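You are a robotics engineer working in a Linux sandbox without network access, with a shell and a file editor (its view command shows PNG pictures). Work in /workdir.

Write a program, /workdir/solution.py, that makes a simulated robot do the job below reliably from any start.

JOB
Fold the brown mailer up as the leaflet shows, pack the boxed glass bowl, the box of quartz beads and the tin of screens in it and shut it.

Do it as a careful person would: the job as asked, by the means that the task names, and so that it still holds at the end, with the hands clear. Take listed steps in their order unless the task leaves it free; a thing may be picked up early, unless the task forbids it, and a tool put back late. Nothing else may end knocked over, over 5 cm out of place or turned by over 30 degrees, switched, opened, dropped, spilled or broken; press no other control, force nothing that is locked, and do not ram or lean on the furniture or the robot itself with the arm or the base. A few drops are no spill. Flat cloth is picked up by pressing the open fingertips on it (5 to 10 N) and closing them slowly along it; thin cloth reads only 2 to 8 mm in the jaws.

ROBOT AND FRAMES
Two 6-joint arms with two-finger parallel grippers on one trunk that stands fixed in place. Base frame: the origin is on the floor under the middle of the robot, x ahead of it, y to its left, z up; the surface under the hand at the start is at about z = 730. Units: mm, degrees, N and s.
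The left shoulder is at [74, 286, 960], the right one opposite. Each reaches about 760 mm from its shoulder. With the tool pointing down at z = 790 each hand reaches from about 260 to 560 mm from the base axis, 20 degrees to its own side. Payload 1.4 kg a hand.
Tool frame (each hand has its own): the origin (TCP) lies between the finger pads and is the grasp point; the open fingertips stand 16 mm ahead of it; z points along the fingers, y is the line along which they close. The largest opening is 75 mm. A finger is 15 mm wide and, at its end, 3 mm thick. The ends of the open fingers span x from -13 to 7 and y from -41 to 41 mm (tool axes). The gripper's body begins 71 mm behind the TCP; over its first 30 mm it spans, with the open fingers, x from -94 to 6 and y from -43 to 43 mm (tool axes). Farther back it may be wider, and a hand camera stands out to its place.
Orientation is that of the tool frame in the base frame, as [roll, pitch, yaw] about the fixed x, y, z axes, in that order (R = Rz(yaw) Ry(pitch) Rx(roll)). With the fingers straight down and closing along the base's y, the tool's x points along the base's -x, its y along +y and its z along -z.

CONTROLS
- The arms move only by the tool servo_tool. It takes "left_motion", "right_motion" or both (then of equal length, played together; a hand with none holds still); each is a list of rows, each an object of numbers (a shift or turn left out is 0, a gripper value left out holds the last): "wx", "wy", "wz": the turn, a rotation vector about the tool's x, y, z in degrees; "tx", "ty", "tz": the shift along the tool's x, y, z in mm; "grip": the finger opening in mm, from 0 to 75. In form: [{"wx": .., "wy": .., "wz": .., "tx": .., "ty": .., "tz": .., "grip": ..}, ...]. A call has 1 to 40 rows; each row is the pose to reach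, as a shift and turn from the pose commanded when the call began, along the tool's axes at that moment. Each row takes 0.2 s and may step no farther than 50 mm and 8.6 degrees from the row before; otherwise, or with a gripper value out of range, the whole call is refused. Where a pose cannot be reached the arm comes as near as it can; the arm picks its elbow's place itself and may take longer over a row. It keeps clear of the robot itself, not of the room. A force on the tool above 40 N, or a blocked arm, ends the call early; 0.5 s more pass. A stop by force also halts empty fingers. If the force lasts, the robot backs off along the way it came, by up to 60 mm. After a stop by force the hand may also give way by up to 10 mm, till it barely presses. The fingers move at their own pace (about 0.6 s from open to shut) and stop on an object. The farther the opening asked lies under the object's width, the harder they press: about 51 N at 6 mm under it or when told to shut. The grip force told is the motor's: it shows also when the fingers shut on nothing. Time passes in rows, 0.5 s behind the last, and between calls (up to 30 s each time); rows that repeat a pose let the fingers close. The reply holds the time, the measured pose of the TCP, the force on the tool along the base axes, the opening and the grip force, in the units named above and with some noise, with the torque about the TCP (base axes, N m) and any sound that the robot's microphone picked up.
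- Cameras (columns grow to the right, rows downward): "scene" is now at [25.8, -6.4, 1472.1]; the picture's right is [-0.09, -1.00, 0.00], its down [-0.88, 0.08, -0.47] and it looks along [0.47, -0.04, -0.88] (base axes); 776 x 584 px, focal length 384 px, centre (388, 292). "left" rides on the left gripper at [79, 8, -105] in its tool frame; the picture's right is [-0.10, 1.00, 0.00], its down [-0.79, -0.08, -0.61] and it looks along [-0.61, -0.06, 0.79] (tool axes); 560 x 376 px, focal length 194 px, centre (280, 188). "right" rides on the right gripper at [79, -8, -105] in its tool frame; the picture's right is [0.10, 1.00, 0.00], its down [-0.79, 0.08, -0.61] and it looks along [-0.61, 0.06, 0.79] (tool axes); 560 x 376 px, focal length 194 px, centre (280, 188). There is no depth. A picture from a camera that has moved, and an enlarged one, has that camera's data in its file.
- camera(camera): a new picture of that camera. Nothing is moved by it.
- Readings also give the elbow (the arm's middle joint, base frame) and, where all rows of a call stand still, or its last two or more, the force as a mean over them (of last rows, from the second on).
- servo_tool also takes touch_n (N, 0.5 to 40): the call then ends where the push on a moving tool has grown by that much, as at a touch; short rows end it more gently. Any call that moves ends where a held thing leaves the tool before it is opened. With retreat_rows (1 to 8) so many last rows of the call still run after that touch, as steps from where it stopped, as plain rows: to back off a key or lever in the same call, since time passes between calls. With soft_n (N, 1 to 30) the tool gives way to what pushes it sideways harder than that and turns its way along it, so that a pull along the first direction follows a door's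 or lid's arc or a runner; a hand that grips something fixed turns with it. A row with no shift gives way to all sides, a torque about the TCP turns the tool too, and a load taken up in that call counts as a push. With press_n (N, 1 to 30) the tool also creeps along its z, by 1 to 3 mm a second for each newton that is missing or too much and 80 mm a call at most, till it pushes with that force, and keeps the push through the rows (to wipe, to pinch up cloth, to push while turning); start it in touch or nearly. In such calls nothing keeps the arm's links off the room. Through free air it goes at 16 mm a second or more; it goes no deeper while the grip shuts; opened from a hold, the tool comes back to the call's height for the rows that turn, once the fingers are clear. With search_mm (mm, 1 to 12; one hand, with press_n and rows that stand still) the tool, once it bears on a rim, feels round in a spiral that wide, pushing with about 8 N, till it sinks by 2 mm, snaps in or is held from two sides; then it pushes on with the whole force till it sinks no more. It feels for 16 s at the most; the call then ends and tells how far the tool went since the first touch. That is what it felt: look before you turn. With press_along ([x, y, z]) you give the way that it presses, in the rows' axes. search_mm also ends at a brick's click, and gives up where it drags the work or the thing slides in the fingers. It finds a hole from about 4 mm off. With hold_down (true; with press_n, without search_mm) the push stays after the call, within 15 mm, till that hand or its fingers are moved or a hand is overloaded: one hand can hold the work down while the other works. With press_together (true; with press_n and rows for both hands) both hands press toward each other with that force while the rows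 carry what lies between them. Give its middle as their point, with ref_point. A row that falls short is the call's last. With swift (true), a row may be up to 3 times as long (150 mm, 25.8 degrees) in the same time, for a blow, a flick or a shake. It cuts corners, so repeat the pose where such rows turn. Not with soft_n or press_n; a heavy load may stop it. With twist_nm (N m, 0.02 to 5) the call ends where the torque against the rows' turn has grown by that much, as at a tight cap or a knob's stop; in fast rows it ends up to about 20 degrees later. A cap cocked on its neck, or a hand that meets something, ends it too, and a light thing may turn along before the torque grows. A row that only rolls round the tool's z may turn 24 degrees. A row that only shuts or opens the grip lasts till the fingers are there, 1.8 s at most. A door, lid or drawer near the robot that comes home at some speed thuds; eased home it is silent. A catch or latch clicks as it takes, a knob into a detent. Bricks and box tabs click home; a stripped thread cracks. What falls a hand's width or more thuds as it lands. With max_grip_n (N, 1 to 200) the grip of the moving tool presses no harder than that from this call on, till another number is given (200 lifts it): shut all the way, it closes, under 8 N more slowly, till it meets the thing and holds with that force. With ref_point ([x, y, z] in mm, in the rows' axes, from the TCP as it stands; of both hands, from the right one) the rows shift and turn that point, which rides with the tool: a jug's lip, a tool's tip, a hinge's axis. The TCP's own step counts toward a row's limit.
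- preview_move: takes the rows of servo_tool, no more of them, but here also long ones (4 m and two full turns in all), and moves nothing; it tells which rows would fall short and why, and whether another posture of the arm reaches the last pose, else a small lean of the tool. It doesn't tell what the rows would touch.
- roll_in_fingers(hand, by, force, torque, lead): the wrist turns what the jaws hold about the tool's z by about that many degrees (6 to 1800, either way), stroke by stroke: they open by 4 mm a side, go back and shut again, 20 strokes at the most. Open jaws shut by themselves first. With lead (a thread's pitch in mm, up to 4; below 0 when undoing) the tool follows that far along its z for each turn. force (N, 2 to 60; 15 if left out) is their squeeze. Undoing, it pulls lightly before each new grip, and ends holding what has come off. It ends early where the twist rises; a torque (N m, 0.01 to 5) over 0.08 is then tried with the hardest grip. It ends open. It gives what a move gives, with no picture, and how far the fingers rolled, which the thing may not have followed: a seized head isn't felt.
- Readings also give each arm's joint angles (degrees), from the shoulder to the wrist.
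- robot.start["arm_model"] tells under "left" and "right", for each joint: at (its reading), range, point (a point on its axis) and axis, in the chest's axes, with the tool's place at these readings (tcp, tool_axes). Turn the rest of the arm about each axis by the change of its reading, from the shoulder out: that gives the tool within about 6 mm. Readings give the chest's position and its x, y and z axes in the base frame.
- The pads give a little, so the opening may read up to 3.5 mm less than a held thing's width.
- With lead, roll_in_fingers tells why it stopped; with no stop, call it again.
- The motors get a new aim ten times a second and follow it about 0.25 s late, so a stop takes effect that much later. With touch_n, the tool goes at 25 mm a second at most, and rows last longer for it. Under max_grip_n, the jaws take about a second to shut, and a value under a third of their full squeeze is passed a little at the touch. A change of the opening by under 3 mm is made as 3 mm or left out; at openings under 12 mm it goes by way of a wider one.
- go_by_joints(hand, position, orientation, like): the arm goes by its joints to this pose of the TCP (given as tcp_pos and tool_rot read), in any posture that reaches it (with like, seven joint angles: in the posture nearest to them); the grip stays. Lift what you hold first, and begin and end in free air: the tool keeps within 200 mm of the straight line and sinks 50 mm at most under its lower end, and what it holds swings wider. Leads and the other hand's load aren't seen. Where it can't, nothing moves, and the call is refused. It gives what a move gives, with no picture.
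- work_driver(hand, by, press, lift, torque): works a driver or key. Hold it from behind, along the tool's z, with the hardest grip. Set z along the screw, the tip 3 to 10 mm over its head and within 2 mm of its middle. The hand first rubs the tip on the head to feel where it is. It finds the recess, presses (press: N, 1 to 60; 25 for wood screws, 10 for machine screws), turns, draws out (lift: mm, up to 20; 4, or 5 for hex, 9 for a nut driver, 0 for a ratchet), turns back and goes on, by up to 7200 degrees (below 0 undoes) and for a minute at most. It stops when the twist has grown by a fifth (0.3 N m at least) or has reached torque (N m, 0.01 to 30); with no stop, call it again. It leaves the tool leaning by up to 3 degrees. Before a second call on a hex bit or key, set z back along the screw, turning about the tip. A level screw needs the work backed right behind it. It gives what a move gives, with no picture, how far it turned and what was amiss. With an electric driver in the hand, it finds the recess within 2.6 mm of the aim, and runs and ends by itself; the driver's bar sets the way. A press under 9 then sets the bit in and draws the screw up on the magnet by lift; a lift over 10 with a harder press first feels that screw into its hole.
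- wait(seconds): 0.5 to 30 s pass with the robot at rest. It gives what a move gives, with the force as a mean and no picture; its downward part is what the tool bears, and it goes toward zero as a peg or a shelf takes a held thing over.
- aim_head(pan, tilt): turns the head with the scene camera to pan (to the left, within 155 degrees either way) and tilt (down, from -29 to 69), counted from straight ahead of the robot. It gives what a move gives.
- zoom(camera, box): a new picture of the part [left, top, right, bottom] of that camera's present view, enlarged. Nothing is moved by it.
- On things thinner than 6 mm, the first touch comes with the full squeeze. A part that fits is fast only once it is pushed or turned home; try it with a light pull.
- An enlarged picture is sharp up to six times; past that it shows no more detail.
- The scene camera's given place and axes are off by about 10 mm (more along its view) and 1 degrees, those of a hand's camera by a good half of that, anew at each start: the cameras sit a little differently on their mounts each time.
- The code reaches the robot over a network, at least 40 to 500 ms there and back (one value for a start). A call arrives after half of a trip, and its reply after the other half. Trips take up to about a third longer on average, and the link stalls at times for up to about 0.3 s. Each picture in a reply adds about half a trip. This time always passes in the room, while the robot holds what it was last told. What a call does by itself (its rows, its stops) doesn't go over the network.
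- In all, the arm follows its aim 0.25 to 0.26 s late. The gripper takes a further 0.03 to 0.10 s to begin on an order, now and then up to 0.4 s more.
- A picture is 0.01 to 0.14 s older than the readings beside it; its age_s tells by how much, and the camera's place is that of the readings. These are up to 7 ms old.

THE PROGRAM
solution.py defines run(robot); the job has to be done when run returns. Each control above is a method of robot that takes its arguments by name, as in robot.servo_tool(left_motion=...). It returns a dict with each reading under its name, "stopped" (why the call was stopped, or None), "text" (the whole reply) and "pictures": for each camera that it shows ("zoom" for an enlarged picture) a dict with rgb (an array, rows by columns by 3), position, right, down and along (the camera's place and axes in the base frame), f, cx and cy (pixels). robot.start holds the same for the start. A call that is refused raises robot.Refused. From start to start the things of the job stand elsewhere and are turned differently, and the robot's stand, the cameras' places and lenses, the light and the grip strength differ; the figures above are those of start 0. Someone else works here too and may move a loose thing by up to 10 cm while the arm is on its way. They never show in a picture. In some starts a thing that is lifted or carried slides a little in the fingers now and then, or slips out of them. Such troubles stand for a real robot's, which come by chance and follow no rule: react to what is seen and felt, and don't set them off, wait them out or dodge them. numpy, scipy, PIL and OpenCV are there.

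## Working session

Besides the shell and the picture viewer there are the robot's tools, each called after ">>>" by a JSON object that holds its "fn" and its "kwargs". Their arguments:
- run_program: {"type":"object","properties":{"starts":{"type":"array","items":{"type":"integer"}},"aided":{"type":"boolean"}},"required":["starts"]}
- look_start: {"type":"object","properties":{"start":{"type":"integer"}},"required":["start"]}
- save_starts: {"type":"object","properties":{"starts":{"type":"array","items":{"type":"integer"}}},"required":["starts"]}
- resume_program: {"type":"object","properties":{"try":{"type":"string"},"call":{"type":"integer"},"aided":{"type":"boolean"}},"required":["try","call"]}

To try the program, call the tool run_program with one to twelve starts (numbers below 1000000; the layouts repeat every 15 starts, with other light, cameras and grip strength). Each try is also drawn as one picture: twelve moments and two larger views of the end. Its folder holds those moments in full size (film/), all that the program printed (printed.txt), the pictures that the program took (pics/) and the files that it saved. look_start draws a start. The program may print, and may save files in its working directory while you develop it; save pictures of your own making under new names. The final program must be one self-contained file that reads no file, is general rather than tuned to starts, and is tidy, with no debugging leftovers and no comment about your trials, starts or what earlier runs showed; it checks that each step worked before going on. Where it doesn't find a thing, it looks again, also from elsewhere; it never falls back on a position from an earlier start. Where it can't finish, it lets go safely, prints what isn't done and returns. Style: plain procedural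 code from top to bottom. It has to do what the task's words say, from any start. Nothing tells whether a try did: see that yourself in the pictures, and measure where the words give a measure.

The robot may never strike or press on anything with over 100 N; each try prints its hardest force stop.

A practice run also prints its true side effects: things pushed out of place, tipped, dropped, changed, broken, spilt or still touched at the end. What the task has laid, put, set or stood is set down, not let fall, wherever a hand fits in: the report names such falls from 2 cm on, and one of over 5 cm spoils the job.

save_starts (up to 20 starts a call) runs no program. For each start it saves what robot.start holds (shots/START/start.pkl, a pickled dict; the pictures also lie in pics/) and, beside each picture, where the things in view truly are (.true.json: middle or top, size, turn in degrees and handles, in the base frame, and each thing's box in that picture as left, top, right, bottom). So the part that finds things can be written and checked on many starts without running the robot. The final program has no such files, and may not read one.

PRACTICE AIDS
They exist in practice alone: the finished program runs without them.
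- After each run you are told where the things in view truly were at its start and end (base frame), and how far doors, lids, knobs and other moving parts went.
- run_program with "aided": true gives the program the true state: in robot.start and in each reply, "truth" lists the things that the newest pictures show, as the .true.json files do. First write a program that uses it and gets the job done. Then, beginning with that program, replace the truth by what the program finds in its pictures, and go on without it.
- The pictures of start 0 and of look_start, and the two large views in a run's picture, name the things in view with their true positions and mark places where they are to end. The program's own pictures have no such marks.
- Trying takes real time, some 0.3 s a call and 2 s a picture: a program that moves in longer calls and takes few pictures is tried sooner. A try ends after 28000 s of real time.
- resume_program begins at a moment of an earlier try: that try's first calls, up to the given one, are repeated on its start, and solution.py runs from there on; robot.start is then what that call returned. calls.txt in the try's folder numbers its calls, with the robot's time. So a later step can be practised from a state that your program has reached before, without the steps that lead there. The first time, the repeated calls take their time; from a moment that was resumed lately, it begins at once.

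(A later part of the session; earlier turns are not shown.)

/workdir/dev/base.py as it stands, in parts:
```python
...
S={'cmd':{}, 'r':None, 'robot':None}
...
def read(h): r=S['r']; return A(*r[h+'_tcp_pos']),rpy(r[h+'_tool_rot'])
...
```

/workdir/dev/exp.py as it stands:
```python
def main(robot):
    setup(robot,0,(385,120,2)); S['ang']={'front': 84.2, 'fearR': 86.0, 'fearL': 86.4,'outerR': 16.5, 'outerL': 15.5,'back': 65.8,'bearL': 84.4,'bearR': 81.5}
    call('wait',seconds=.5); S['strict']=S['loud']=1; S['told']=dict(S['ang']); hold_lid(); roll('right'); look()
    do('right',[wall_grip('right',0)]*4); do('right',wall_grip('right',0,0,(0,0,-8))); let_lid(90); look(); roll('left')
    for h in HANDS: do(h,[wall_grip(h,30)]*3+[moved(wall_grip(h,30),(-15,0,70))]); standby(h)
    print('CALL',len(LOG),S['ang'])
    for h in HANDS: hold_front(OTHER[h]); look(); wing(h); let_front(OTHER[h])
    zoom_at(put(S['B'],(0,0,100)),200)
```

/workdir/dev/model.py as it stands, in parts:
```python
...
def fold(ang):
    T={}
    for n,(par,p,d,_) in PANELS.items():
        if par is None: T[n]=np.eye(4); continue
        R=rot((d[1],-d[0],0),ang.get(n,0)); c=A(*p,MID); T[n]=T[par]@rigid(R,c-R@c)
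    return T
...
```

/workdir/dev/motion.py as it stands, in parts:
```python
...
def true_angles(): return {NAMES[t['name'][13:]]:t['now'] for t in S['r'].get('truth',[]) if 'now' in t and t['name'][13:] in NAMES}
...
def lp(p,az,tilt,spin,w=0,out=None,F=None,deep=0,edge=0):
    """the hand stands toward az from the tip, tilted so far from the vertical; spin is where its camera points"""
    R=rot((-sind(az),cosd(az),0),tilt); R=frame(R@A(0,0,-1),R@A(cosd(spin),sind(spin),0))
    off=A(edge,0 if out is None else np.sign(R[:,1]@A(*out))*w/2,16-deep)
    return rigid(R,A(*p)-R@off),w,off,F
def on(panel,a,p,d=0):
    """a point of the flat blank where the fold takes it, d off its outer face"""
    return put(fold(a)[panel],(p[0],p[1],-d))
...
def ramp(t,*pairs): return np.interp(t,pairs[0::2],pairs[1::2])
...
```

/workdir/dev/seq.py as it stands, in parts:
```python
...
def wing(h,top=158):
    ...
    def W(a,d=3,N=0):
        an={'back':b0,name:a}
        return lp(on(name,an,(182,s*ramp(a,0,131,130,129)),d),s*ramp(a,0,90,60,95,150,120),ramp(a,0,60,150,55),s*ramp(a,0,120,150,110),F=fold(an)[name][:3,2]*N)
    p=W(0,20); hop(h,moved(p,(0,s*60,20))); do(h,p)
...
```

```bash
cd /workdir; cat dev/calib.py dev/geom.py dev/opt.py dev/dry.py dev/lib.py dev/mk.sh dev/lg.py dev/mont.py
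```

```text
# ---------------------------------------------------------------- the arms' errors
def joint_axes(h,T):
    R=T[:3,:3]; W=put(T,(-44,0,-166.3)); q,_=ik(h,T[:3,3],R); az,sh=np.radians(q[:2])
    e=A(np.cos(az),np.sin(az),0); n=A(-e[1],e[0],0); Z=A(0,0,1); f=unit(R[:,2]-n*(R[:,2]@n)); S0=BASE[h]+20*e
    return [(Z,BASE[h]),(n,S0),(n,S0+264*(np.sin(sh)*e+np.cos(sh)*Z)),(n,W-74*f),(np.cross(f,n),W),(R[:,2],W)]
def sag(h,T,ax):
    p=[a[1] for a in ax]; W=p[4]
    loads=[(1.47,(p[1]+p[2])/2,1),(0.98,(p[2]+p[3])/2,2),(0.47,(p[3]+W)/2,3),(0.4,W,4),(0.7,put(T,(-36,0,-96)),5)]
    return A(0,.03,.06,.36,1.15,0)*[sum(np.cross(c-o,A(0,0,-9.81e-3*m))@a for m,c,k in loads if k>=j) for j,(a,o) in enumerate(ax)]
def true_tool(h,T,err,ax=None,sg=None):
    ax=ax or joint_axes(h,T); dq=err[:6]+(sag(h,T,ax) if sg is None else sg)
    for (a,p),d in zip(ax[::-1],dq[::-1]):
        R=cv2.Rodrigues(a*np.radians(d))[0]; T=rigid(R,p-R@p)@T
    return nudge(T,err[6:12],BASE[h])
def mount(pic,T,err): M=np.linalg.inv(T)@cam_pose(pic); return M@nudge(np.eye(4),err[12:18],np.zeros(3))
def true_camera(h,T,pic,err): return true_tool(h,T,err)@mount(pic,T,err)
def read_for(h,T,err):
    C=T
    for _ in range(3): C=T@np.linalg.inv(true_tool(h,C,err))@C
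    return C
ERR_SPREAD=A(1,1,1,2,2,3, 4,4,4,.7,1,.7, 4,4,12,1,1,1)
TIP_SEEN=A(5.5,0,16)
def find_tip(pics):
    g=np.max([card_image(p)[0] for p in pics],axis=0)[130:200,255:305]
    g=cv2.resize(g,None,fx=8,fy=8,interpolation=cv2.INTER_CUBIC)
    dark=g<(np.median(g[:80])+np.percentile(g[-120:,170:230],50))/2
    _,lab=cv2.connectedComponents(dark.astype('u1')); blob=lab==np.bincount(lab[-1][lab[-1]>0]).argmax()
    top=np.flatnonzero(blob.any(1))[0]; col=np.nonzero(blob[top+8:top+32])[1].mean()
    return A(255+(col+.5)/8-.5,130+top/8-.5)
def fit_errors(h,views,tip,pic):
    """views: (read tool pose, picture, camera pose found in the picture)"""
    pre=[(T,joint_axes(h,T)) for T,_,_ in views]; pre=[(T,ax,sag(h,T,ax)) for T,ax in pre]
    def res(err):
        o=[err/ERR_SPREAD*.6]
        for (T,ax,sg),(_,p,C) in zip(pre,views):
            M=mount(p,T,err); G=true_tool(h,T,err,ax,sg); D=C@np.linalg.inv(G@M); tp=put(G,(0,0,16))
            o+=[put(D,tp)-tp,5*np.degrees(cv2.Rodrigues(D[:3,:3])[0].ravel())]
        if tip is not None: o.append((project(pic,M,TIP_SEEN)-tip)*[2,1.5])
        return np.concatenate(o)
    r=least_squares(res,np.zeros(18),loss='soft_l1'); return r.x,r.fun[18:18+6*len(views)].reshape(-1,6)
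# offline geometry checks (not part of the solution)
from scipy.spatial.distance import cdist
import functools
@functools.lru_cache(None)
def hand_balls(w,side):
    o=[]
    for z in (14,10,6,1,-4,-10,-17,-25,-33,-42,-52,-62):
        t=np.interp(z,[-71,-60,-12,16],[27,27,7,2.6]); r=min(t/2,7); x0=np.interp(z,[-71,-55,-40,16],[-94,-94,-55,-6])
        for x in np.linspace(x0+r,7-r,int((7-x0)/max(r*1.6,4))+2):
            for s in (1,-1):
                for y in {w/2+r,w/2+t-r}: o.append((x,s*y,z,r))
    for x in np.linspace(-86,-2,7):
        for y in np.linspace(-35,35,6): o.append((x,y,-79,9))
    o+=[(-44,0,z,31) for z in (-110,-130,-150)]+[(-88,0,-93,9)]+[(x,0,-122,6) for x in range(-10,80,10)]
    o+=[(83+a,8*side+b,-115,14) for a in (-7,7) for b in (-9,9)]
    return np.array(o)
def arm_balls(h,T,w):
    b=hand_balls(round(w),1 if h=='left' else -1); R=T[:3,:3]; q,_=ik(h,T[:3,3],R); az,sh=np.radians(q[:2]); e=A(np.cos(az),np.sin(az),0); n=A(-e[1],e[0],0)
    f=unit(R[:,2]-n*(R[:,2]@n)); u=np.cross(f,n); W=put(T,(-44,0,-166.3)); J=W-74*f; E=BASE[h]+20*e+264*(np.sin(sh)*e+np.cos(sh)*A(0,0,1))
    ex=[(*(J+f*(-27+102*t)+u*(10+61*t)),32) for t in np.linspace(0,1,5)]+[(*(J+52*f),41)]+[(*(J+(E-J)*t),30) for t in np.linspace(0,1,9)]
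    return np.r_[np.c_[put(T,b[:,:3]),b[:,3]],ex]
def arm_gap(TL,wl,TR,wr):
    a,b=arm_balls('left',TL,wl),arm_balls('right',TR,wr); return (cdist(a[:,:3],b[:,:3])-a[:,3:]-b[:,3]).min()
def poly_dist(poly,p):
    a=np.array(poly,float); b=np.roll(a,-1,0); d=b-a; t=np.clip(((p[:,None]-a)*d).sum(-1)/((d*d).sum(-1)+1e-9),0,1)
    D=np.linalg.norm(p[:,None]-a-t[...,None]*d,axis=-1).min(1)
    y=p[:,1:2]; cr=((a[:,1]>y)!=(b[:,1]>y))&(p[:,:1]<a[:,0]+d[:,0]*(y-a[:,1])/np.where(d[:,1]==0,1e-9,d[:,1]))
    return np.where(cr.sum(1)%2,0,D)
def card_gaps(h,B,T,w,ang,skip_tip=0):
    b=arm_balls(h,B@T,w); P=put(np.linalg.inv(B),b[:,:3]); k=np.linalg.norm(P-put(T,(0,0,16)),axis=1)>skip_tip; P,r=P[k],b[k,3]; o={'table':(P[:,2]-r).min()}
    for n,F in fold(ang).items():
        q=put(np.linalg.inv(F),P); o[n]=(np.hypot(poly_dist(PANELS[n][3],q[:,:2]),np.maximum(abs(q[:,2]-1.5)-1.5,0))-r).min()
    return o
def check(tag,B,ang,near=8,**hands):
    s=tag
    for h,(T,w,*_) in hands.items():
        G=B@T; q,m=ik(h,G[:3,3],G[:3,:3]); g=card_gaps(h,B,T,w,ang)
        s+=f' | {h[0]} m{m:.0f} q{q[3]:.0f},{q[4]:.0f},{q[5]:.0f} '+' '.join(f'{k}{v:.0f}' for k,v in g.items() if v<near)
    if len(hands)==2: s+=f" | gap {arm_gap(B@hands['left'][0],hands['left'][1],B@hands['right'][0],hands['right'][1]):.0f}"
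    print(s)
def draw(B,ang,views=((0,-1,.0),(-1,0,0),(0,0,1),(-.6,-.5,.6)),**hands):
    tiles=[]
    for v in views:
        v=unit(v); r=unit(np.cross((0,0,1),v)) if abs(v[2])<.99 else A(0,-1,0); u=np.cross(v,r); im=np.full((330,380,3),255,'u1'); it=[]
        px=lambda P:np.int32(np.c_[190+(P-A(0,0,90))@r*.65,175-(P-A(0,0,90))@u*.65])
        for h,(T,w,*_) in hands.items():
            b=arm_balls(h,B@T,w); P=put(np.linalg.inv(B),b[:,:3])
            for p,rr in zip(P,b[:,3]): it.append((p@v,'c',px(p[None])[0],rr,(200,80,80) if h=='left' else (80,80,200)))
        for n,F in fold(ang).items(): P=put(F,[(*p,1.5) for p in PANELS[n][3]]); it.append((1e3,'p',px(P),0,0))
        for d,k,p,rr,c in sorted(it,key=lambda t:t[0]):
            if k=='c': cv2.circle(im,tuple(map(int,p)),max(1,int(rr*.65)),c,-1); cv2.circle(im,tuple(map(int,p)),max(1,int(rr*.65)),tuple(x*.7 for x in c),1)
            else: cv2.polylines(im,[p],True,(0,130,0),1)
        tiles.append(im)
    return np.hstack(tiles)
def show(*ims): cv2.imwrite('/tmp/a.png',np.vstack(ims)[...,::-1])

def sweep(tag,Bs,frames,near=6):
    """frames: list of (angles, {hand: pose}); prints the worst margins over frames and box poses"""
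    o={}
    def low(k,v,where):
        if k not in o or v<o[k][0]: o[k]=(v,where)
    for j,b in enumerate(Bs):
        B=box_frame(*b)
        for i,(a,hands) in enumerate(frames):
            for h,(T,w,*_) in hands.items():
                G=B@T; q,m=ik(h,G[:3,3],G[:3,:3]); k='q4' if abs(88-abs(q[3])-m)<.01 else 'q5' if abs(88-abs(q[4])-m)<.01 else 'q6' if abs(118-abs(q[5])-m)<.01 else 'reach'
                low(h[0]+':'+k,m-10,(j,i)); bl=arm_balls(h,G,w)
                low(h[0]+':body',(np.hypot(np.maximum(bl[:,0]-150,0),np.maximum(bl[:,2]-893,0))-bl[:,3]).min()-15,(j,i))
                if j==0:
                    for n,v in card_gaps(h,B,T,w,a,14).items(): low(h[0]+':'+n,v,(j,i))
            if len(hands)==2: low('gap',arm_gap(B@hands['left'][0],hands['left'][1],B@hands['right'][0],hands['right'][1])-12,(j,i))
    print(tag,*[f'{k}={v:.0f}@{w[0]},{w[1]}' for k,(v,w) in o.items() if v<near])
# offline orientation search (not part of the solution)
exec(open('/workdir/dev/lib.py').read())
BS=[(345,110,5),(345,190,18),(410,110,18),(410,190,8)]
_inv={}
def panels_of(a):
    k=tuple(sorted(a.items()))
    if k not in _inv: _inv[k]=[(n,np.linalg.inv(F),np.array(PANELS[n][3])) for n,F in fold(a).items()]
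    return _inv[k]
def margins(frames,Bs=BS,skip=14,free=()):
    o={}
    def low(k,v,i):
        if k not in o or v<o[k][0]: o[k]=(v,i)
    for i,(a,hands) in enumerate(frames):
        for j,b in enumerate(Bs):
            B=box_frame(*b); bl={}
            for h,(T,w,off,*_) in hands.items():
                G=B@T; q,m=ik(h,G[:3,3],G[:3,:3]); k='q4' if abs(88-abs(q[3])-m)<.01 else 'q5' if abs(88-abs(q[4])-m)<.01 else 'q6' if abs(118-abs(q[5])-m)<.01 else 'reach'
                low(h[0]+':'+k,m-4,(i,j)); c=bl[h]=arm_balls(h,G,w)
                low(h[0]+':body',(np.hypot(np.maximum(c[:,0]-150,0),np.maximum(c[:,2]-893,0))-c[:,3]).min()-12,(i,j))
                P=put(np.linalg.inv(B),c[:,:3]); k=np.linalg.norm(P-put(T,off),axis=1)>skip
                if j: k[:-15]=False
                P,r=P[k],c[k,3]; far=np.clip(np.linalg.norm(P-put(T,off),axis=1)/50,.25,1)
                low(h[0]+':table',((P[:,2]-r)/far).min(),(i,j))
                for n,I,poly in panels_of(a):
                    if (h[0]+':'+n) in free: continue
                    q=P@I[:3,:3].T+I[:3,3]; dz=np.maximum(abs(q[:,2]-1.5)-1.5,0); s=(dz-r<25)&((q[:,:2]>poly.min(0)-r[:,None]-25)&(q[:,:2]<poly.max(0)+r[:,None]+25)).all(1)
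                    if s.any(): low(h[0]+':'+n,((np.hypot(poly_dist(poly,q[s,:2]),dz[s])-r[s])/far[s]).min(),(i,j))
            if len(bl)==2:
                x,y=[c[c[:,3]>6.5] for c in bl.values()]; low('gap',(cdist(x[:,:3],y[:,:3])-x[:,3:]-y[:,3]).min()-12,(i,j))
    return o
def report(tag,frames,near=12,**kw):
    o=margins(frames,**kw); print(tag,*[f'{k}={v:.0f}@{w[0]},{w[1]}' for k,(v,w) in sorted(o.items(),key=lambda t:t[1]) if v<near])
def search(tag,make,x0,sig,pull=.5,gens=25,pop=16,seed=0,cap=15,**kw):
    rng=np.random.default_rng(seed); x0,sig=A(*x0),A(*sig); m=x0.copy(); s=sig.copy()
    def f(x):
        v=np.array([v for v,_ in margins(make(*x),**kw).values()]+[cap]); return 3*np.log(np.exp(-v/3).sum())+pull*(((x-x0)/(sig+1e-9))**2).mean()
    best=(f(m),m)
    for g in range(gens):
        X=m+s*rng.standard_normal((pop,len(m))); X[0]=best[1]; c=np.array([f(x) for x in X]); E=X[np.argsort(c)[:pop//4]]
        if c.min()<best[0]: best=(c.min(),E[0])
        s=.75*s+.25*np.sqrt(((E-m)**2).mean(0)); m=E.mean(0)
    report(f'{tag} {best[1].round().astype(int).tolist()}',make(*best[1]),**kw); return best[1]
# dry run of the ops with an ideal robot: margins only
exec(open('/workdir/dev/lib.py').read()); exec(open('/workdir/dev/seq.py').read())
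class Fake:
    def __init__(s): s.P={h:PARK[h] for h in HANDS}; s.w={h:0 for h in HANDS}; s.tr=[]; s.start=s.reply()
    def reply(s):
        r={'stopped':None,'text':'','pictures':{}}
        for h in HANDS: r.update({h+'_tcp_pos':s.P[h][0],h+'_tool_rot':to_rpy(s.P[h][1]),h+'_width':s.w[h],h+'_ft_force':[0,0,0]})
        return r
    def servo_tool(s,**kw):
        P0=dict(s.P); n=len(kw.get('left_motion') or kw.get('right_motion')); tag=[f.name for f in traceback.extract_stack() if f.name in OPS][-1:]
        for i in range(n):
            for h in HANDS:
                if h+'_motion' in kw:
                    d=kw[h+'_motion'][i]; P,R=P0[h]; s.P[h]=(P+R@A(d['tx'],d['ty'],d['tz']),R@Ro.from_rotvec([d['wx'],d['wy'],d['wz']],degrees=True).as_matrix()); s.w[h]=d.get('grip',s.w[h])
            if i%3==0 or i==n-1: s.tr.append((dict(s.P),dict(s.w),len(LOG)))
        return s.reply()
    def wait(s,**k): return s.reply()
    zoom=camera=wait
OPS=()
_on,_lp,_go=on,lp,go; TAG={}; KEEP=[]; CARD={}
def on(panel,a,p,d=0): TAG['last']=(panel,dict(a)); return _on(panel,a,p,d)
def lp(*a,**k):
    r=_lp(*a,**k); KEEP.append(r[0])
    if 'last' in TAG: TAG[id(r[0])]=TAG.pop('last')
    return r
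def go(left=None,right=None,**kw):
    for h,L in (('left',left),('right',right)):
        for p in (L if isinstance(L,list) else [L] if L else []):
            if id(p[0]) in TAG and CARD.get('on'):
                n,a=TAG[id(p[0])]; a={**S['ang'],**a}
                for k,v in card_gaps(h,S['B'],p[0],p[1],a,16).items():
                    k=h[0]+'~'+k; v+=4
                    if k not in CARD or v<CARD[k][0]: CARD[k]=(v,len(LOG))
    return _go(left,right,**kw)
def truth_frame(): return S['B']
def zoom_at(*a): pass
def dry(tag,f,ang0,Bs,near=10):
    import io,contextlib
    for b in Bs:
        R=Fake(); S.clear(); S['cmd']={}; LOG.clear(); begin(R); S['err']={h:np.zeros(18) for h in HANDS}; S['B']=box_frame(*b); S['ang']=dict(ang0)
        with contextlib.redirect_stdout(io.StringIO()) as out:
            for h in HANDS: standby(h)
            R.tr=[]; LOG.clear(); TAG.clear(); CARD.clear(); CARD['on']=b==Bs[0]; f()
        o={k:(v[0]-4+5,v[1]) for k,v in CARD.items() if k!='on'}
        def low(k,v,i):
            if k not in o or v<o[k][0]: o[k]=(v,i)
        for P,w,i in R.tr:
            bl={}
            for h in HANDS:
                q,m=ik(h,*P[h]); k='q4' if abs(88-abs(q[3])-m)<.01 else 'q5' if abs(88-abs(q[4])-m)<.01 else 'q6' if abs(118-abs(q[5])-m)<.01 else 'reach'
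                low(h[0]+':'+k,m,i); c=bl[h]=arm_balls(h,rigid(P[h][1],P[h][0]),w[h])
                low(h[0]+':body',(np.hypot(np.maximum(c[:,0]-150,0),np.maximum(c[:,2]-893,0))-c[:,3]).min()-12,i)
                if h=='right':
                    k=c[:,1]<10; low('xmax',560-(c[k,0]+c[k,3]-.7*(c[k,2]-c[k,3]-730)).max() if k.any() else 99,i)
            x,y=[c[c[:,3]>6.5] for c in bl.values()]; low('gap',(cdist(x[:,:3],y[:,:3])-x[:,3:]-y[:,3]).min()-12,i)
        print(tag,b,*[f'{k}={v:.0f}@{i}' for k,(v,i) in o.items() if v<near],*[l[5:] for l in out.getvalue().split('\n') if l.startswith('NEAR')][:3],sep='  ')
for f in ('base','model','calib','geom','motion'): exec(open(f'/workdir/dev/{f}.py').read())
cd /workdir; cat dev/base.py dev/model.py dev/calib.py dev/geom.py dev/motion.py dev/seq.py dev/exp.py > solution.py
import sys,pickle,glob
exec(open('/workdir/dev/lib.py').read())
d=sorted(glob.glob('/workdir/runs/*'))[-1] if len(sys.argv)<4 else glob.glob(f'/workdir/runs/{sys.argv[3]}*')[0]
L=pickle.load(open(d+'/log.pkl','rb'))
for i in range(int(sys.argv[1])-1,min(int(sys.argv[2]),len(L))):
    n,kw,r,cmd=L[i]; print(i+1,n[:5],[len(v) for k,v in kw.items() if k.endswith('motion')],*[f"{h[0]} {A(*r[h+'_tcp_pos'])} F{A(*r[h+'_ft_force']).round()} M{A(*r[h+'_torque'])}" for h in HANDS if h+'_tcp_pos' in r])
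import sys,glob
from PIL import Image, ImageDraw
# mont.py cols width files...
cols=int(sys.argv[1]); w=int(sys.argv[2]); fs=sys.argv[3:]
h=int(w*584/776)
W=Image.new('RGB',(cols*w,((len(fs)+cols-1)//cols)*h))
for i,f in enumerate(fs):
    im=Image.open(f).convert('RGB'); im.thumbnail((w,h),Image.LANCZOS) if im.size[0]>w else None
    ImageDraw.Draw(im).text((3,3),f.split('/')[-1],fill=(255,255,0))
    W.paste(im,((i%cols)*w,(i//cols)*h))
W.save('/tmp/a.png')
```

View /workdir/start0/pics/000_scene.png

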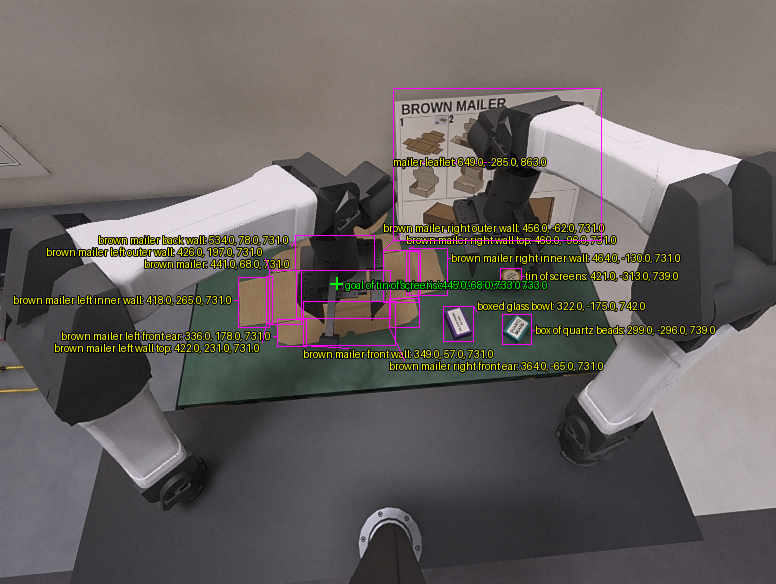

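```bash
cd /workdir; python3 - <<'E'
s=open('dev/seq.py').read()
s=s.replace("return lp(on(name,an,(182,s*ramp(a,0,131,130,129)),d),s*ramp(a,0,90,60,95,150,120),ramp(a,0,60,150,55),s*ramp(a,0,120,150,110),F=fold(an)[name][:3,2]*N)","return lp(on(name,an,(183,s*ramp(a,0,131,130,129)),d),s*ramp(a,0,103,120,118),ramp(a,0,67,120,68),s*ramp(a,0,160,120,96),F=fold(an)[name][:3,2]*N)")
open('dev/seq.py','w').write(s)
E
sh dev/mk.sh
```

```text
(no output)
```

>>> {"fn": "resume_program", "kwargs": {"try": "064_start0", "call": 151, "aided": true}}

```text
start 0: the program ran to its end; ended at 665 s after 94 calls; force stops 0; side effects: none; picture: runs/069_start0/film.png
truly, at the start (base frame, mm): brown mailer middle [441.0, 68.0, 731.0], turned -83.0 degrees; boxed glass bowl middle [322.0, -175.0, 742.0], turned 13.0 degrees; brown mailer inside top [445.0, 68.0, 733.0], turned -83.0 degrees; box of quartz beads middle [299.0, -296.0, 739.0], turned -43.0 degrees; tin of screens middle [421.0, -313.0, 739.0], turned -63.0 degrees; brown mailer front wall middle [349.0, 57.0, 731.0], turned to 0.0 degrees (shut 90.0, open 0.0); brown mailer right front ear middle [364.0, -65.0, 731.0], turned to -0.0 degrees (shut 90.0, open 0.0); brown mailer left front ear middle [336.0, 178.0, 731.0], turned to -0.0 degrees (shut 90.0, open 0.0); brown mailer right inner wall middle [464.0, -130.0, 731.0], turned to 0.0 degrees (shut 90.0, open 0.0); brown mailer right wall top middle [460.0, -96.0, 731.0], turned to 0.0 degrees (shut 90.0, open 0.0); brown mailer right outer wall middle [456.0, -62.0, 731.0], turned to 0.0 degrees (shut 90.0, open 0.0); brown mailer left outer wall middle [426.0, 197.0, 731.0], turned to 0.0 degrees (shut 90.0, open 0.0); brown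 mailer left wall top middle [422.0, 231.0, 731.0], turned to 0.0 degrees (shut 90.0, open 0.0); mailer leaflet middle [649.0, -285.0, 863.0], turned -90.0 degrees; brown mailer back wall middle [534.0, 78.0, 731.0], turned to -0.0 degrees (shut 90.0, open 0.0); brown mailer left inner wall middle [418.0, 265.0, 731.0], turned to 0.0 degrees (shut 90.0, open 0.0)
truly, at the end (base frame, mm): brown mailer middle [392.0, 122.0, 731.0], turned -91.0 degrees; boxed glass bowl middle [359.0, -171.0, 742.0], turned 11.0 degrees; brown mailer inside top [396.0, 122.0, 733.0], turned -91.0 degrees; box of quartz beads middle [299.0, -296.0, 739.0], turned -43.0 degrees; tin of screens middle [421.0, -313.0, 739.0], turned -63.0 degrees; brown mailer right lid wing middle [449.0, 17.0, 857.0], turned to 45.6 degrees (shut 90.0, open 0.0); brown mailer left lid wing middle [454.0, 224.0, 857.0], turned to 46.7 degrees (shut 90.0, open 0.0); brown mailer left wall top middle [396.0, 269.0, 776.0], turned to 51.7 degrees (shut 90.0, open 0.0); brown mailer left inner wall middle [395.0, 240.0, 791.0], turned to 64.2 degrees (shut 90.0, open 0.0); brown mailer right wall top middle [390.0, 27.0, 795.0], turned to 80.1 degrees (shut 90.0, open 0.0); brown mailer left outer wall middle [395.0, 245.0, 752.0], turned to 40.2 degrees (shut 90.0, open 0.0); brown mailer right outer wall middle [390.0, 24.0, 763.0], turned to 89.6 degrees (shut 90.0, open 0.0); brown mailer left front ear middle [361.0, 219.0, 762.0], turned to 87.0 degrees (shut 90.0, open 0.0); brown mailer right inner wall middle [390.0, 31.0, 765.0], turned to 99.1 degrees (shut 90.0, open 0.0); brown mailer right back ear middle [427.0, 26.0, 765.0], turned to 89.6 degrees (shut 90.0, open 0.0); brown mailer left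 back ear middle [432.0, 219.0, 765.0], turned to 85.0 degrees (shut 90.0, open 0.0)
truly, parts that move: brown mailer front wall turns from 90 (shut) to 0 (open) degrees: 0 at the start, 0 to 91.2 on the way, 89.8 at the end; brown mailer right front ear turns from 90 (shut) to 0 (open) degrees: -0 at the start, -0 to 91.1 on the way, 89.6 at the end; brown mailer left front ear turns from 90 (shut) to 0 (open) degrees: -0 at the start, -0 to 90 on the way, 87 at the end; brown mailer right inner wall turns from 90 (shut) to 0 (open) degrees: 0 at the start, -1 to 104.8 on the way, 99.1 at the end; brown mailer right wall top turns from 90 (shut) to 0 (open) degrees: 0 at the start, -1 to 97.8 on the way, 80.1 at the end; brown mailer right outer wall turns from 90 (shut) to 0 (open) degrees: 0 at the start, 0 to 90.4 on the way, 89.6 at the end; brown mailer left outer wall turns from 90 (shut) to 0 (open) degrees: 0 at the start, 0 to 90.4 on the way, 40.2 at the end; brown mailer left wall top turns from 90 (shut) to 0 (open) degrees: 0 at the start, 0 to 97 on the way, 51.7 at the end
6 box[386, 121, 732],3,0 
20 l [-27.  83. 116.] F [ 4.  1. -0.] fearL=90 outerL=90 innerL=9 topL=10  
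40 l [-27.  66. 110.] F [-3.  2.  3.] innerL=14 topL=26 box[386, 121, 731],3,0 
60 l [-27.  54.  96.] F [-4.  0.  2.] bearL=90 topL=46  
80 l [-27.  49.  81.] F [ 0. -0.  4.] topL=64  
100 l [-27.  51.  62.] F [-4.  2.  4.] outerL=85 topL=89  
120 l [-26.  56.  47.] F [ 0. -1.  5.] innerL=39 topL=83  
155 l [-24.  70.  27.] F [-0. -1.  5.] outerL=89 innerL=53 topL=97  
hard l [-25.  95.  30.] F [ 5. -2. -0.] innerL=110 topL=70 box[386, 121, 732],3,0 
8.4
14 l [-25.  95.  29.] F [-2. -1.  1.]  
9.0
8 l [-25.  95.  29.] F [-3.  1.  2.] box[386, 121, 731],3,0 
9.0
5 l [-25.  95.  29.] F [ 3. -1.  3.]  
9.2
open l [-25.  95.  29.] F [-2.  1.  1.] innerL=95  
CALL 57 {'front': 85.7, 'fearR': 89.5, 'fearL': 87.1, 'outerR': 89.7, 'outerL': 51.4, 'back': 86.6, 'bearL': 85.1, 'bearR': 89.5, 'innerR': 103.1, 'innerL': 64.2, 'topR': 76.1, 'topL': 51.9, 'wingL': -0.5, 'wingR': 0.0, 'lid': 0.6, 'tuck': 0.1}
MOVED 60 [386, 121] 3 -> [389, 122] 3 ['hold_front:525', 'do:320', 'go:315']
front grip r [-59. -26.  28.] F [-3. -4. 13.] front=89 fearL=87 outerL=51 back=84 bearL=85 innerR=103 innerL=64 topL=52 box[389, 122, 731],3,0 
20 l [ 61. 131. 121.] F [ 1.  1. -1.] bearL=87 wingL=7 box[389, 122, 732],3,1 
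40 l [ 51. 125. 124.] F [ 6.  6. -2.] front=91 topR=77 wingL=13 box[389, 122, 733],3,2 
80 l [ 40. 102. 129.] F [ 5.  4. -1.] wingL=34  
MOVED 67 [389, 122] 3 -> [392, 119] 1 ['wing:535', 'do:320', 'go:315']
120 l [ 51.  82. 131.] F [ 4.  8. -1.] innerL=66 topL=54 wingL=70 lid=12 box[392, 119, 733],1,1 
MOVED 68 [392, 119] 1 -> [396, 114] -2 ['wing:535', 'do:320', 'go:315']
158 l [ 81.  71. 131.] F [-0. 10.  4.] innerR=101 wingL=85 lid=4 box[396, 114, 731],-2,0 
MOVED 70 [396, 114] -2 -> [392, 118] 1 ['wing:537', 'do:320', 'go:315']
off l [ -7. 228. 164.] F [-0.  0. -2.] front=90 back=91 wingL=49 lid=1 box[392, 118, 732],1,0 
front grip l [-59.  29.  29.] F [ 1.  1. 14.] box[394, 118, 732],1,0 
20 r [  46. -127.  124.] F [ 6. -1. -1.] front=91 back=88 innerR=100 topR=80 wingR=14 box[394, 118, 734],1,2 
40 r [  34. -121.  123.] F [ 3. -2. -2.] wingR=29  
80 r [ 20. -97. 124.] F [ 5. -1. -3.] wingR=75  
120 r [ 26. -65. 130.] F [-3. -3.  3.] front=89 bearL=85 wingR=46 lid=-1 box[394, 118, 732],1,0 
158 r [ 53. -50. 133.] F [-5. -3.  2.]  
off r [  -8. -222.  165.] F [-5. -3. -0.] back=84 topL=52  
MOVED 92 [395, 118] 0 -> [392, 122] -1 ['let_front:527', 'do:320', 'go:315']
```

```bash
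cd /workdir; head -42 runs/069_start0/printed.txt
```

```text
grip l [ 70.  87. 143.] F [ 5.  0. -0.] back=86 lid=2 box[385, 120, 731],2,0 
upright l [ 58.  88. 141.] F [2. 0. 6.] back=90 box[385, 120, 732],2,0 
under r [ -10. -223.   20.] F [-4. -6.  2.] outerR=14 box[385, 121, 732],2,0 
30 r [ -10. -203.   57.] F [ 5. -5. -0.] outerR=20 innerR=11 topR=12 box[385, 123, 731],2,0 
60 r [ -18. -146.   84.] F [ 0. -3.  1.] outerR=54 bearR=86 innerR=9 topR=10 lid=5  
86 r [ -26. -105.   99.] F [-4. -4.  0.] fearR=88 outerR=81 bearR=89 innerR=5 topR=6 box[385, 124, 731],2,0 
20 r [-27. -78. 117.] F [-4. -5.  0.] fearR=90 outerR=90 innerR=9 topR=11 wingL=1 box[384, 124, 731],2,0 
40 r [-27. -61. 112.] F [-4. -6.  1.] innerR=14 topR=25 box[384, 124, 731],1,0 
60 r [-27. -50.  97.] F [-1. -2.  2.] topR=44  
80 r [-26. -45.  80.] F [-3. -4.  2.] outerR=89 innerR=12 topR=66  
100 r [-27. -47.  61.] F [-5. -4.  4.] outerR=85 innerR=15 topR=87  
120 r [-26. -52.  46.] F [-3. -2.  3.] innerR=40 topR=82  
MOVED 25 [384, 124] 1 -> [386, 122] 3 ['roll:517', 'do:320', 'go:315']
155 r [-23. -68.  30.] F [-0.  1.  5.] front=86 outerR=90 innerR=49 topR=98 wingL=-0 box[386, 122, 731],3,0 
hard r [-25. -90.  30.] F [2. 2. 3.] innerR=98 topR=73  
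14.0
14 r [-25. -90.  30.] F [-2. -3.  2.] innerR=99 box[386, 122, 732],3,0 
13.8
8 r [-25. -91.  29.] F [-2. -2.  2.] front=85 box[386, 122, 731],3,0 
13.6
5 r [-25. -91.  29.] F [-2. -4.  2.]  
13.8
open r [-24. -90.  30.] F [-0.  0.  0.] innerR=89 topR=71  
under l [-12. 222.  21.] F [ 4.  3. -2.] innerR=105 topR=76 lid=1 box[386, 121, 732],3,0 
30 l [-11. 204.  56.] F [5. 8. 0.] outerL=26 innerL=7 topL=7 box[387, 121, 731],3,0 
60 l [-16. 149.  84.] F [3. 4. 1.] outerL=54 innerL=10 topL=10 box[386, 121, 731],3,0 
86 l [-25. 110.  97.] F [ 4.  1. -1.] fearL=88 outerL=80 innerL=5 topL=6 box[386, 121, 732],3,0 
20 l [-27.  83. 116.] F [ 4.  1. -0.] fearL=90 outerL=90 innerL=9 topL=10  
40 l [-27.  66. 110.] F [-3.  2.  3.] innerL=14 topL=26 box[386, 121, 731],3,0 
60 l [-27.  54.  96.] F [-4.  0.  2.] bearL=90 topL=46  
80 l [-27.  49.  81.] F [ 0. -0.  4.] topL=64  
100 l [-27.  51.  62.] F [-4.  2.  4.] outerL=85 topL=89  
120 l [-26.  56.  47.] F [ 0. -1.  5.] innerL=39 topL=83  
155 l [-24.  70.  27.] F [-0. -1.  5.] outerL=89 innerL=53 topL=97  
hard l [-25.  95.  30.] F [ 5. -2. -0.] innerL=110 topL=70 box[386, 121, 732],3,0 
8.4
14 l [-25.  95.  29.] F [-2. -1.  1.]  
9.0
8 l [-25.  95.  29.] F [-3.  1.  2.] box[386, 121, 731],3,0 
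9.0
5 l [-25.  95.  29.] F [ 3. -1.  3.]  
9.2
```

View /workdir/runs/069_start0/film.png

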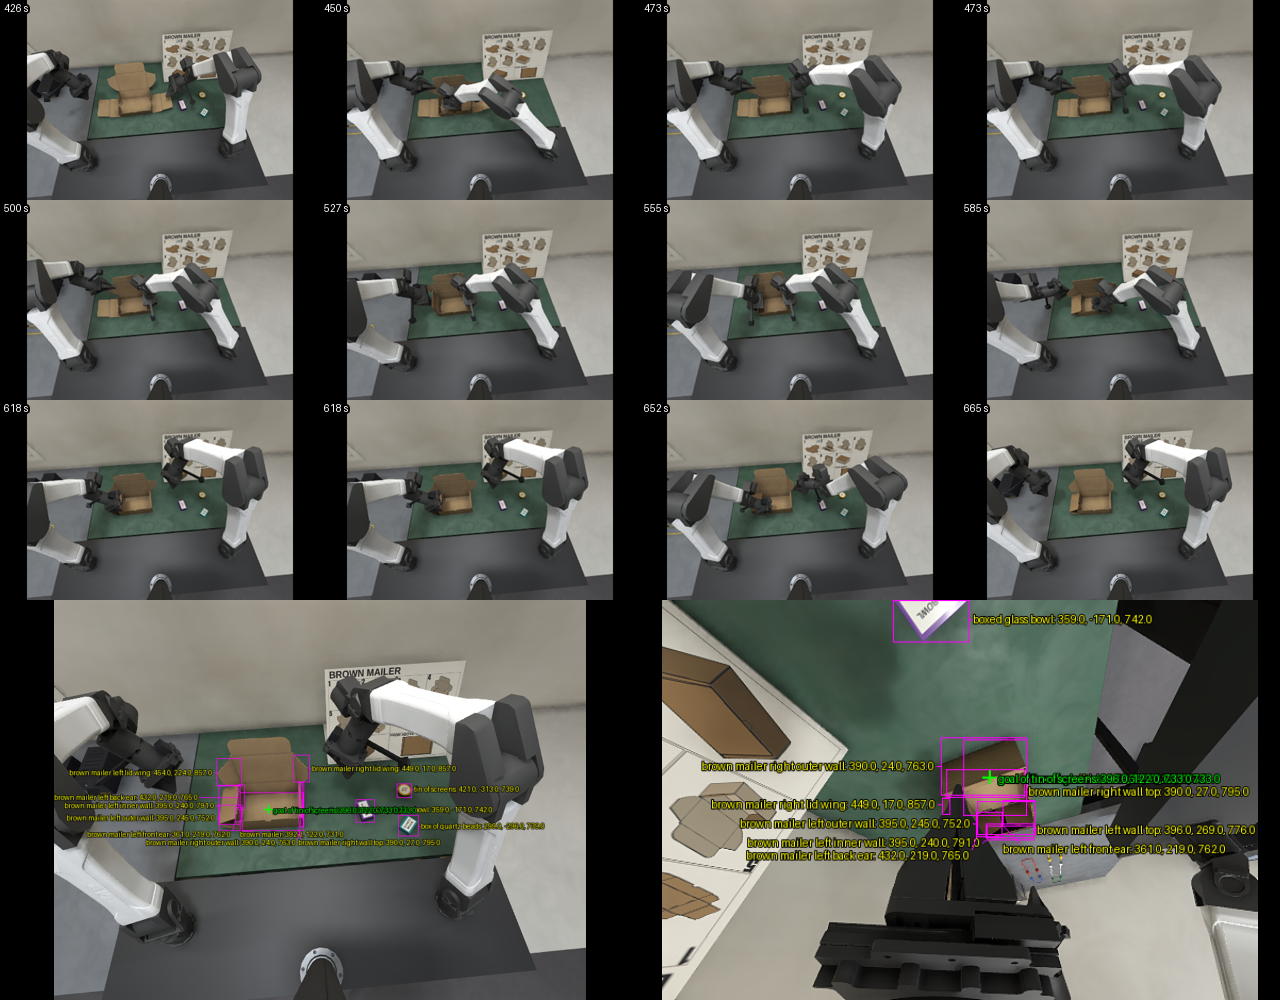

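```bash
cd /workdir; cat > dev/ev.py <<'E'
import sys,pickle,glob
exec(open('/workdir/dev/lib.py').read())
d=sorted(glob.glob('/workdir/runs/*'))[-1] if len(sys.argv)<5 else glob.glob(f'/workdir/runs/{sys.argv[4]}*')[0]
L=pickle.load(open(d+'/log.pkl','rb')); keys=sys.argv[3].split(',')
for i in range(int(sys.argv[1])-1,min(int(sys.argv[2]),len(L))):
    n,kw,r,cmd=L[i]; S['r']=r; a=true_angles()
    print(i+1,n[:5],[k[0]+str(len(v)) for k,v in kw.items() if k.endswith('motion')],r.get('left_width'),r.get('right_width'),r.get('left_gripper_force'),r.get('right_gripper_force'),*[f'{k}={a[k]:.1f}' for k in keys if k in a],[l for l in r['text'].split('\n') if 'heard' in l])
E
python3 dev/ev.py 24 36 outerR,topR,innerR,fearR,bearR,front,back; python3 dev/ev.py 46 57 outerL,topL,innerL,fearL,bearL,front,back;  python3 dev/ev.py 1 100 outerR,topR,innerR,fearR,bearR,front,back 068 | tail -14
```

```text
24 servo ['r4'] 2.2 70.0 50.6 0.1 outerR=86.0 topR=82.2 innerR=39.6 fearR=88.9 bearR=89.3 front=84.5 []
25 servo ['r7'] 2.2 32.2 51.4 0.2 outerR=89.7 topR=97.8 innerR=49.0 fearR=91.1 bearR=89.6 front=86.0 []
26 servo ['r14'] 2.2 14.0 50.8 38.5 outerR=90.4 topR=73.2 innerR=97.7 fearR=90.0 bearR=90.0 front=85.2 []
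27 servo ['r7'] 2.2 13.8 50.8 15.9 outerR=90.1 topR=72.6 innerR=99.2 fearR=89.7 bearR=89.7 front=84.9 []
28 servo ['r7'] 2.2 13.6 50.8 9.8 outerR=89.4 topR=73.1 innerR=99.4 fearR=89.5 bearR=89.5 front=84.6 []
29 servo ['r7'] 2.2 13.8 50.6 5.9 outerR=89.4 topR=73.1 innerR=99.5 fearR=89.5 bearR=89.5 front=84.6 []
30 servo ['r4'] 2.2 29.8 51.0 0.5 outerR=88.4 topR=70.9 innerR=88.7 fearR=89.3 bearR=89.5 front=84.5 []
31 servo ['r4'] 2.2 8.6 50.7 50.5 outerR=89.9 topR=75.5 innerR=104.8 fearR=89.6 bearR=89.6 front=84.4 []
32 servo ['r1'] 2.2 8.6 51.2 51.3 outerR=89.9 topR=75.6 innerR=104.7 fearR=89.6 bearR=89.6 front=84.4 []
33 servo ['l4'] 45.2 8.6 0.2 51.5 outerR=90.0 topR=75.6 innerR=104.7 fearR=89.6 bearR=89.6 front=84.4 []
34 servo ['l3'] 45.2 8.6 0.0 51.7 outerR=90.0 topR=75.6 innerR=104.6 fearR=89.6 bearR=89.6 front=84.4 back=89.1 []
35 servo ['l24'] 0.0 8.6 35.8 51.0 outerR=90.0 topR=75.7 innerR=104.6 fearR=89.6 bearR=89.6 front=84.4 back=89.0 []
36 servo ['l8'] 0.0 8.6 35.7 50.3 outerR=90.0 topR=75.7 innerR=104.6 fearR=89.6 bearR=89.6 front=84.4 back=89.0 []
46 servo ['l4'] 70.0 8.6 0.0 51.0 outerL=84.7 topL=89.2 innerL=12.4 fearL=88.7 bearL=89.1 front=84.3 []
47 servo ['l4'] 70.0 8.6 0.5 51.7 outerL=86.0 topL=82.6 innerL=38.8 fearL=88.9 bearL=89.2 front=84.6 []
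48 servo ['l7'] 32.0 8.6 0.3 51.2 outerL=89.0 topL=97.0 innerL=53.3 fearL=89.4 bearL=89.5 front=85.6 []
49 servo ['l14'] 8.4 8.6 51.5 50.9 outerL=89.9 topL=70.3 innerL=109.8 fearL=89.6 bearL=89.6 front=85.8 []
50 servo ['l7'] 9.0 8.6 17.5 51.1 outerL=89.9 topL=70.3 innerL=109.7 fearL=89.6 bearL=89.6 front=85.8 []
51 servo ['l7'] 9.0 8.6 11.2 51.4 outerL=89.9 topL=70.4 innerL=109.6 fearL=89.6 bearL=89.6 front=85.8 []
52 servo ['l7'] 9.2 8.6 5.6 51.5 outerL=89.9 topL=71.0 innerL=109.1 fearL=89.6 bearL=89.6 front=85.8 []
53 servo ['l4'] 30.4 8.6 0.0 51.2 outerL=88.8 topL=69.3 innerL=95.0 fearL=89.4 bearL=89.4 front=85.8 []
54 servo ['l6'] 30.4 8.6 0.0 51.3 outerL=51.4 topL=51.9 innerL=64.2 fearL=87.1 bearL=85.1 front=85.7 []
55 servo ['l15'] 0.0 8.6 37.0 51.4 topL=51.9 front=85.7 back=86.6 []
56 servo ['r6'] 0.0 29.6 36.7 0.1 topL=51.9 front=85.7 back=86.6 []
57 servo ['r14'] 0.0 0.0 37.1 39.7 outerL=51.4 topL=51.9 innerL=64.2 fearL=87.1 []
1 wait [] 2.2 12.6 51.3 25.4 outerR=90.4 topR=70.4 innerR=103.2 fearR=90.0 bearR=90.0 front=85.0 back=90.1 []
2 servo ['r6'] 2.2 8.4 51.3 51.0 outerR=90.0 topR=70.0 innerR=110.1 fearR=89.6 bearR=89.6 front=84.9 back=87.4 []
3 servo ['r8'] 2.2 8.8 51.2 27.4 outerR=90.0 topR=70.0 innerR=110.1 fearR=89.6 bearR=89.6 front=84.9 back=87.5 []
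4 servo ['r8'] 2.2 9.0 51.0 16.6 outerR=90.0 topR=70.1 innerR=110.0 fearR=89.6 bearR=89.6 front=84.9 back=87.5 []
5 servo ['r8'] 2.2 9.2 50.7 11.4 outerR=89.8 topR=74.5 innerR=105.7 fearR=89.6 bearR=89.6 front=84.9 back=87.8 []
6 servo ['r8'] 2.2 9.4 50.8 7.2 outerR=89.7 topR=80.1 innerR=100.2 fearR=89.5 bearR=89.6 front=84.9 back=88.1 []
7 servo ['r4'] 2.2 30.4 51.1 0.2 outerR=89.6 topR=80.1 innerR=99.2 fearR=89.5 bearR=89.5 front=87.5 back=88.6 ['heard: click, click']
```

```bash
cd /workdir; python3 dev/ev.py 1 100 outerR,topR,innerR,front | grep heard;  python3 dev/ev.py 55 94 outerR,topR,innerR,front,back | awk 'NR%2==0'; cat runs/069_start0/calls.txt | head -5; ls runs/069_start0 runs/069_start0/pics
```

```text
56 servo ['r6'] 0.0 29.6 36.7 0.1 outerR=89.7 topR=76.1 innerR=103.1 front=85.7 back=86.6 []
58 servo ['r8'] 0.0 36.0 36.8 0.0 outerR=89.7 topR=76.1 innerR=103.1 front=85.7 back=86.6 []
60 servo ['r4'] 0.0 2.2 37.3 51.0 outerR=89.7 topR=76.5 innerR=102.7 front=89.2 back=83.5 []
62 servo ['l8'] 0.0 2.2 36.9 51.6 outerR=89.7 topR=76.5 innerR=102.7 front=89.4 back=83.5 []
64 servo ['l7'] 0.0 2.2 36.6 50.6 outerR=89.7 topR=77.0 innerR=102.2 front=90.0 []
66 servo ['l7'] 0.0 2.2 36.2 50.7 outerR=89.7 topR=77.2 innerR=102.0 front=91.2 []
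68 servo ['l7'] 0.0 2.4 36.7 51.3 outerR=89.7 topR=77.9 innerR=101.3 front=89.9 []
70 servo ['l10'] 0.0 2.2 37.1 51.0 outerR=89.7 topR=78.6 innerR=100.6 front=89.7 []
72 servo ['l9'] 0.0 2.2 36.9 51.2 outerR=89.7 topR=78.6 innerR=100.6 front=89.7 back=90.6 []
74 servo ['r6'] 0.0 36.2 36.4 0.1 outerR=89.7 topR=78.6 innerR=100.6 front=89.6 []
76 servo ['l6'] 36.0 0.0 0.0 37.3 front=89.6 back=90.5 []
78 servo ['l4'] 2.2 0.0 51.0 37.3 innerR=100.4 front=89.3 back=90.1 []
80 servo ['r10'] 2.2 0.0 51.2 37.7 topR=78.8 innerR=100.4 front=89.3 back=89.2 []
82 servo ['r8'] 2.2 0.0 51.4 36.9 outerR=89.7 topR=79.6 innerR=99.6 front=91.2 []
84 servo ['r7'] 2.2 0.0 50.7 37.1 outerR=89.7 topR=79.6 innerR=99.6 front=91.2 []
86 servo ['r7'] 2.2 0.0 50.6 37.2 topR=80.1 innerR=99.1 front=89.2 []
88 servo ['r10'] 2.2 0.0 51.1 37.6 outerR=89.6 topR=80.1 innerR=99.1 front=89.4 []
90 servo ['r15'] 2.2 0.0 51.4 37.7 outerR=89.6 topR=80.1 innerR=99.1 front=89.4 back=83.7 []
92 servo ['l6'] 36.2 0.0 0.0 37.7 outerR=89.6 topR=80.1 innerR=99.1 front=89.8 []
94 zoom [] None None None None outerR=89.6 topR=80.1 innerR=99.1 []
1 2.5 s servo_tool
2 5.1 s servo_tool
3 7.6 s servo_tool
4 13.8 s servo_tool
5 17.9 s servo_tool
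runs/069_start0:
calls.txt
film
film.png
log.pkl
pics
printed.txt
solution.py

runs/069_start0/pics:
292_zoom.json
292_zoom.png
```

View /workdir/runs/069_start0/pics/292_zoom.png

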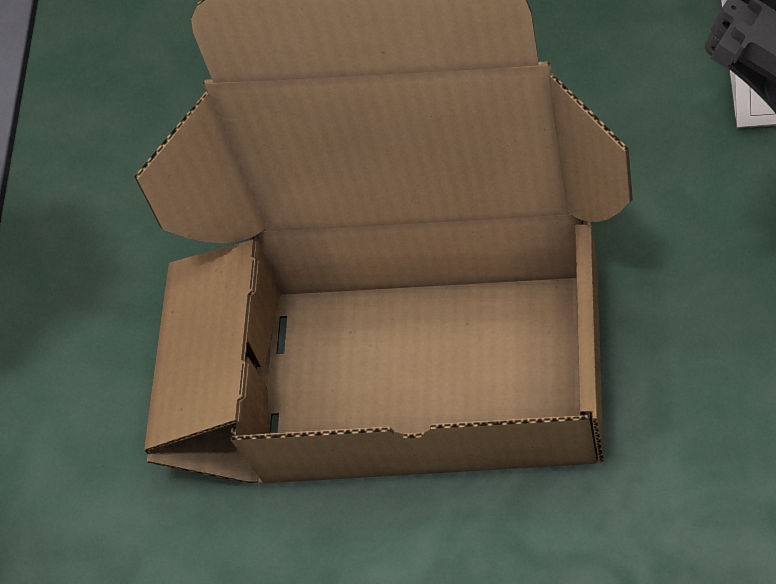

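```bash
cd /workdir; python3 - <<'E'
import pickle
L=pickle.load(open('runs/069_start0/log.pkl','rb'))
print([ (i+1,r['text'][r['text'].find('click')-20:][:60]) for i,(n,kw,r,c) in enumerate(L) if 'click' in r.get('text','')])
L=pickle.load(open('runs/068_start0/log.pkl','rb'))
print(L[6][2].keys()); print(L[6][2]['text']); 
for t in L[6][2]['truth']:
    if 'right inner' in t['name'] or 'right wall top' in t['name']: print(t)
E
ls runs/00*/pics | head -60
```

```text
[]
dict_keys(['stopped', 'text', 'clock', 'left_tcp_pos', 'left_tool_rot', 'left_ft_force', 'left_mean force', 'left_torque', 'left_width', 'left_gripper_force', 'left_joint angles', 'left_elbow', 'right_tcp_pos', 'right_tool_rot', 'right_ft_force', 'right_mean force', 'right_torque', 'right_width', 'right_gripper_force', 'right_joint angles', 'right_elbow', "right joints allow a turn about the tool's z of", 'chest position', 'chest axes', 'head pan, tilt', 'heard', 'truth'])
clock: 514.5
left_tcp_pos: [441.7, 221.8, 883.7]
left_tool_rot: [-179.0, -40.4, -87.5]
left_ft_force: [0.4, 1.1, 6.3]
left_mean force: [0.31, 1.08, 6.63]
left_torque: [0.04, -0.06, 0.07]
left_width: 2.2
left_gripper_force: 51.1
left_joint angles: [-9.6, 33.3, 0.0, 100.3, 51.1, 49.8, 81.6]
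left_elbow: [223.0, 327.0, 1181.1]
right_tcp_pos: [359.3, 28.4, 769.1]
right_tool_rot: [178.3, 15.8, 179.8]
right_ft_force: [-0.3, -0.5, 2.5]
right_mean force: [-0.71, -1.06, 3.44]
right_torque: [-0.01, 0.06, 0.07]
right_width: 30.4
right_gripper_force: 0.2
right_joint angles: [47.5, 45.5, 0.0, 89.8, 32.7, 100.5, 46.3]
right_elbow: [201.0, -146.1, 1144.9]
right joints allow a turn about the tool's z of: [70.0, -170.0]
chest position: [0.0, -0.0, 959.9]
chest axes: [[1.0, 0.0, 0.0001], [0.0, 1.0, 0.0], [-0.0001, 0.0, 1.0]]
head pan, tilt: [-5.1, 62.1]
heard: click, click
{'name': 'brown mailer right inner wall', 'centre': [392.0, 31.0, 765.0], 'handles': [[392.0, 31.0, 741.0]], 'moves': 'turns', 'axis': [-1.0, -0.06, 0.0], 'pivot': [392.0, 30.0, 796.0], 'now': 99.2, 'shut_open': [90.0, 0.0]}
{'name': 'brown mailer right wall top', 'centre': [392.0, 27.0, 795.0], 'moves': 'turns', 'axis': [-1.0, -0.06, 0.0], 'pivot': [393.0, 23.0, 795.0], 'now': 80.1, 'shut_open': [90.0, 0.0]}
runs/002_start9/pics:
000_left.json
000_left.png
000_right.json
000_right.png
000_scene.json
000_scene.png
001_zoom.json
001_zoom.png
002_zoom.json
002_zoom.png
003_zoom.json
003_zoom.png
004_zoom.json
004_zoom.png
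005_zoom.json
005_zoom.png
007_scene.json
007_scene.png
008_zoom.json
008_zoom.png

runs/003_start9/pics:
000_left.json
000_left.png
000_right.json
000_right.png
000_scene.json
000_scene.png
004_zoom.json
004_zoom.png
005_zoom.json
005_zoom.png
007_zoom.json
007_zoom.png
008_zoom.json
008_zoom.png
009_left.json
009_left.png

runs/004_start9/pics:
000_left.json
000_left.png
000_right.json
000_right.png
000_scene.json
000_scene.png
003_zoom.json
003_zoom.png
004_zoom.json
004_zoom.png
006_zoom.json
006_zoom.png
007_zoom.json
007_zoom.png
009_left.json
009_left.png

runs/005_start0/pics:
000_left.json
```

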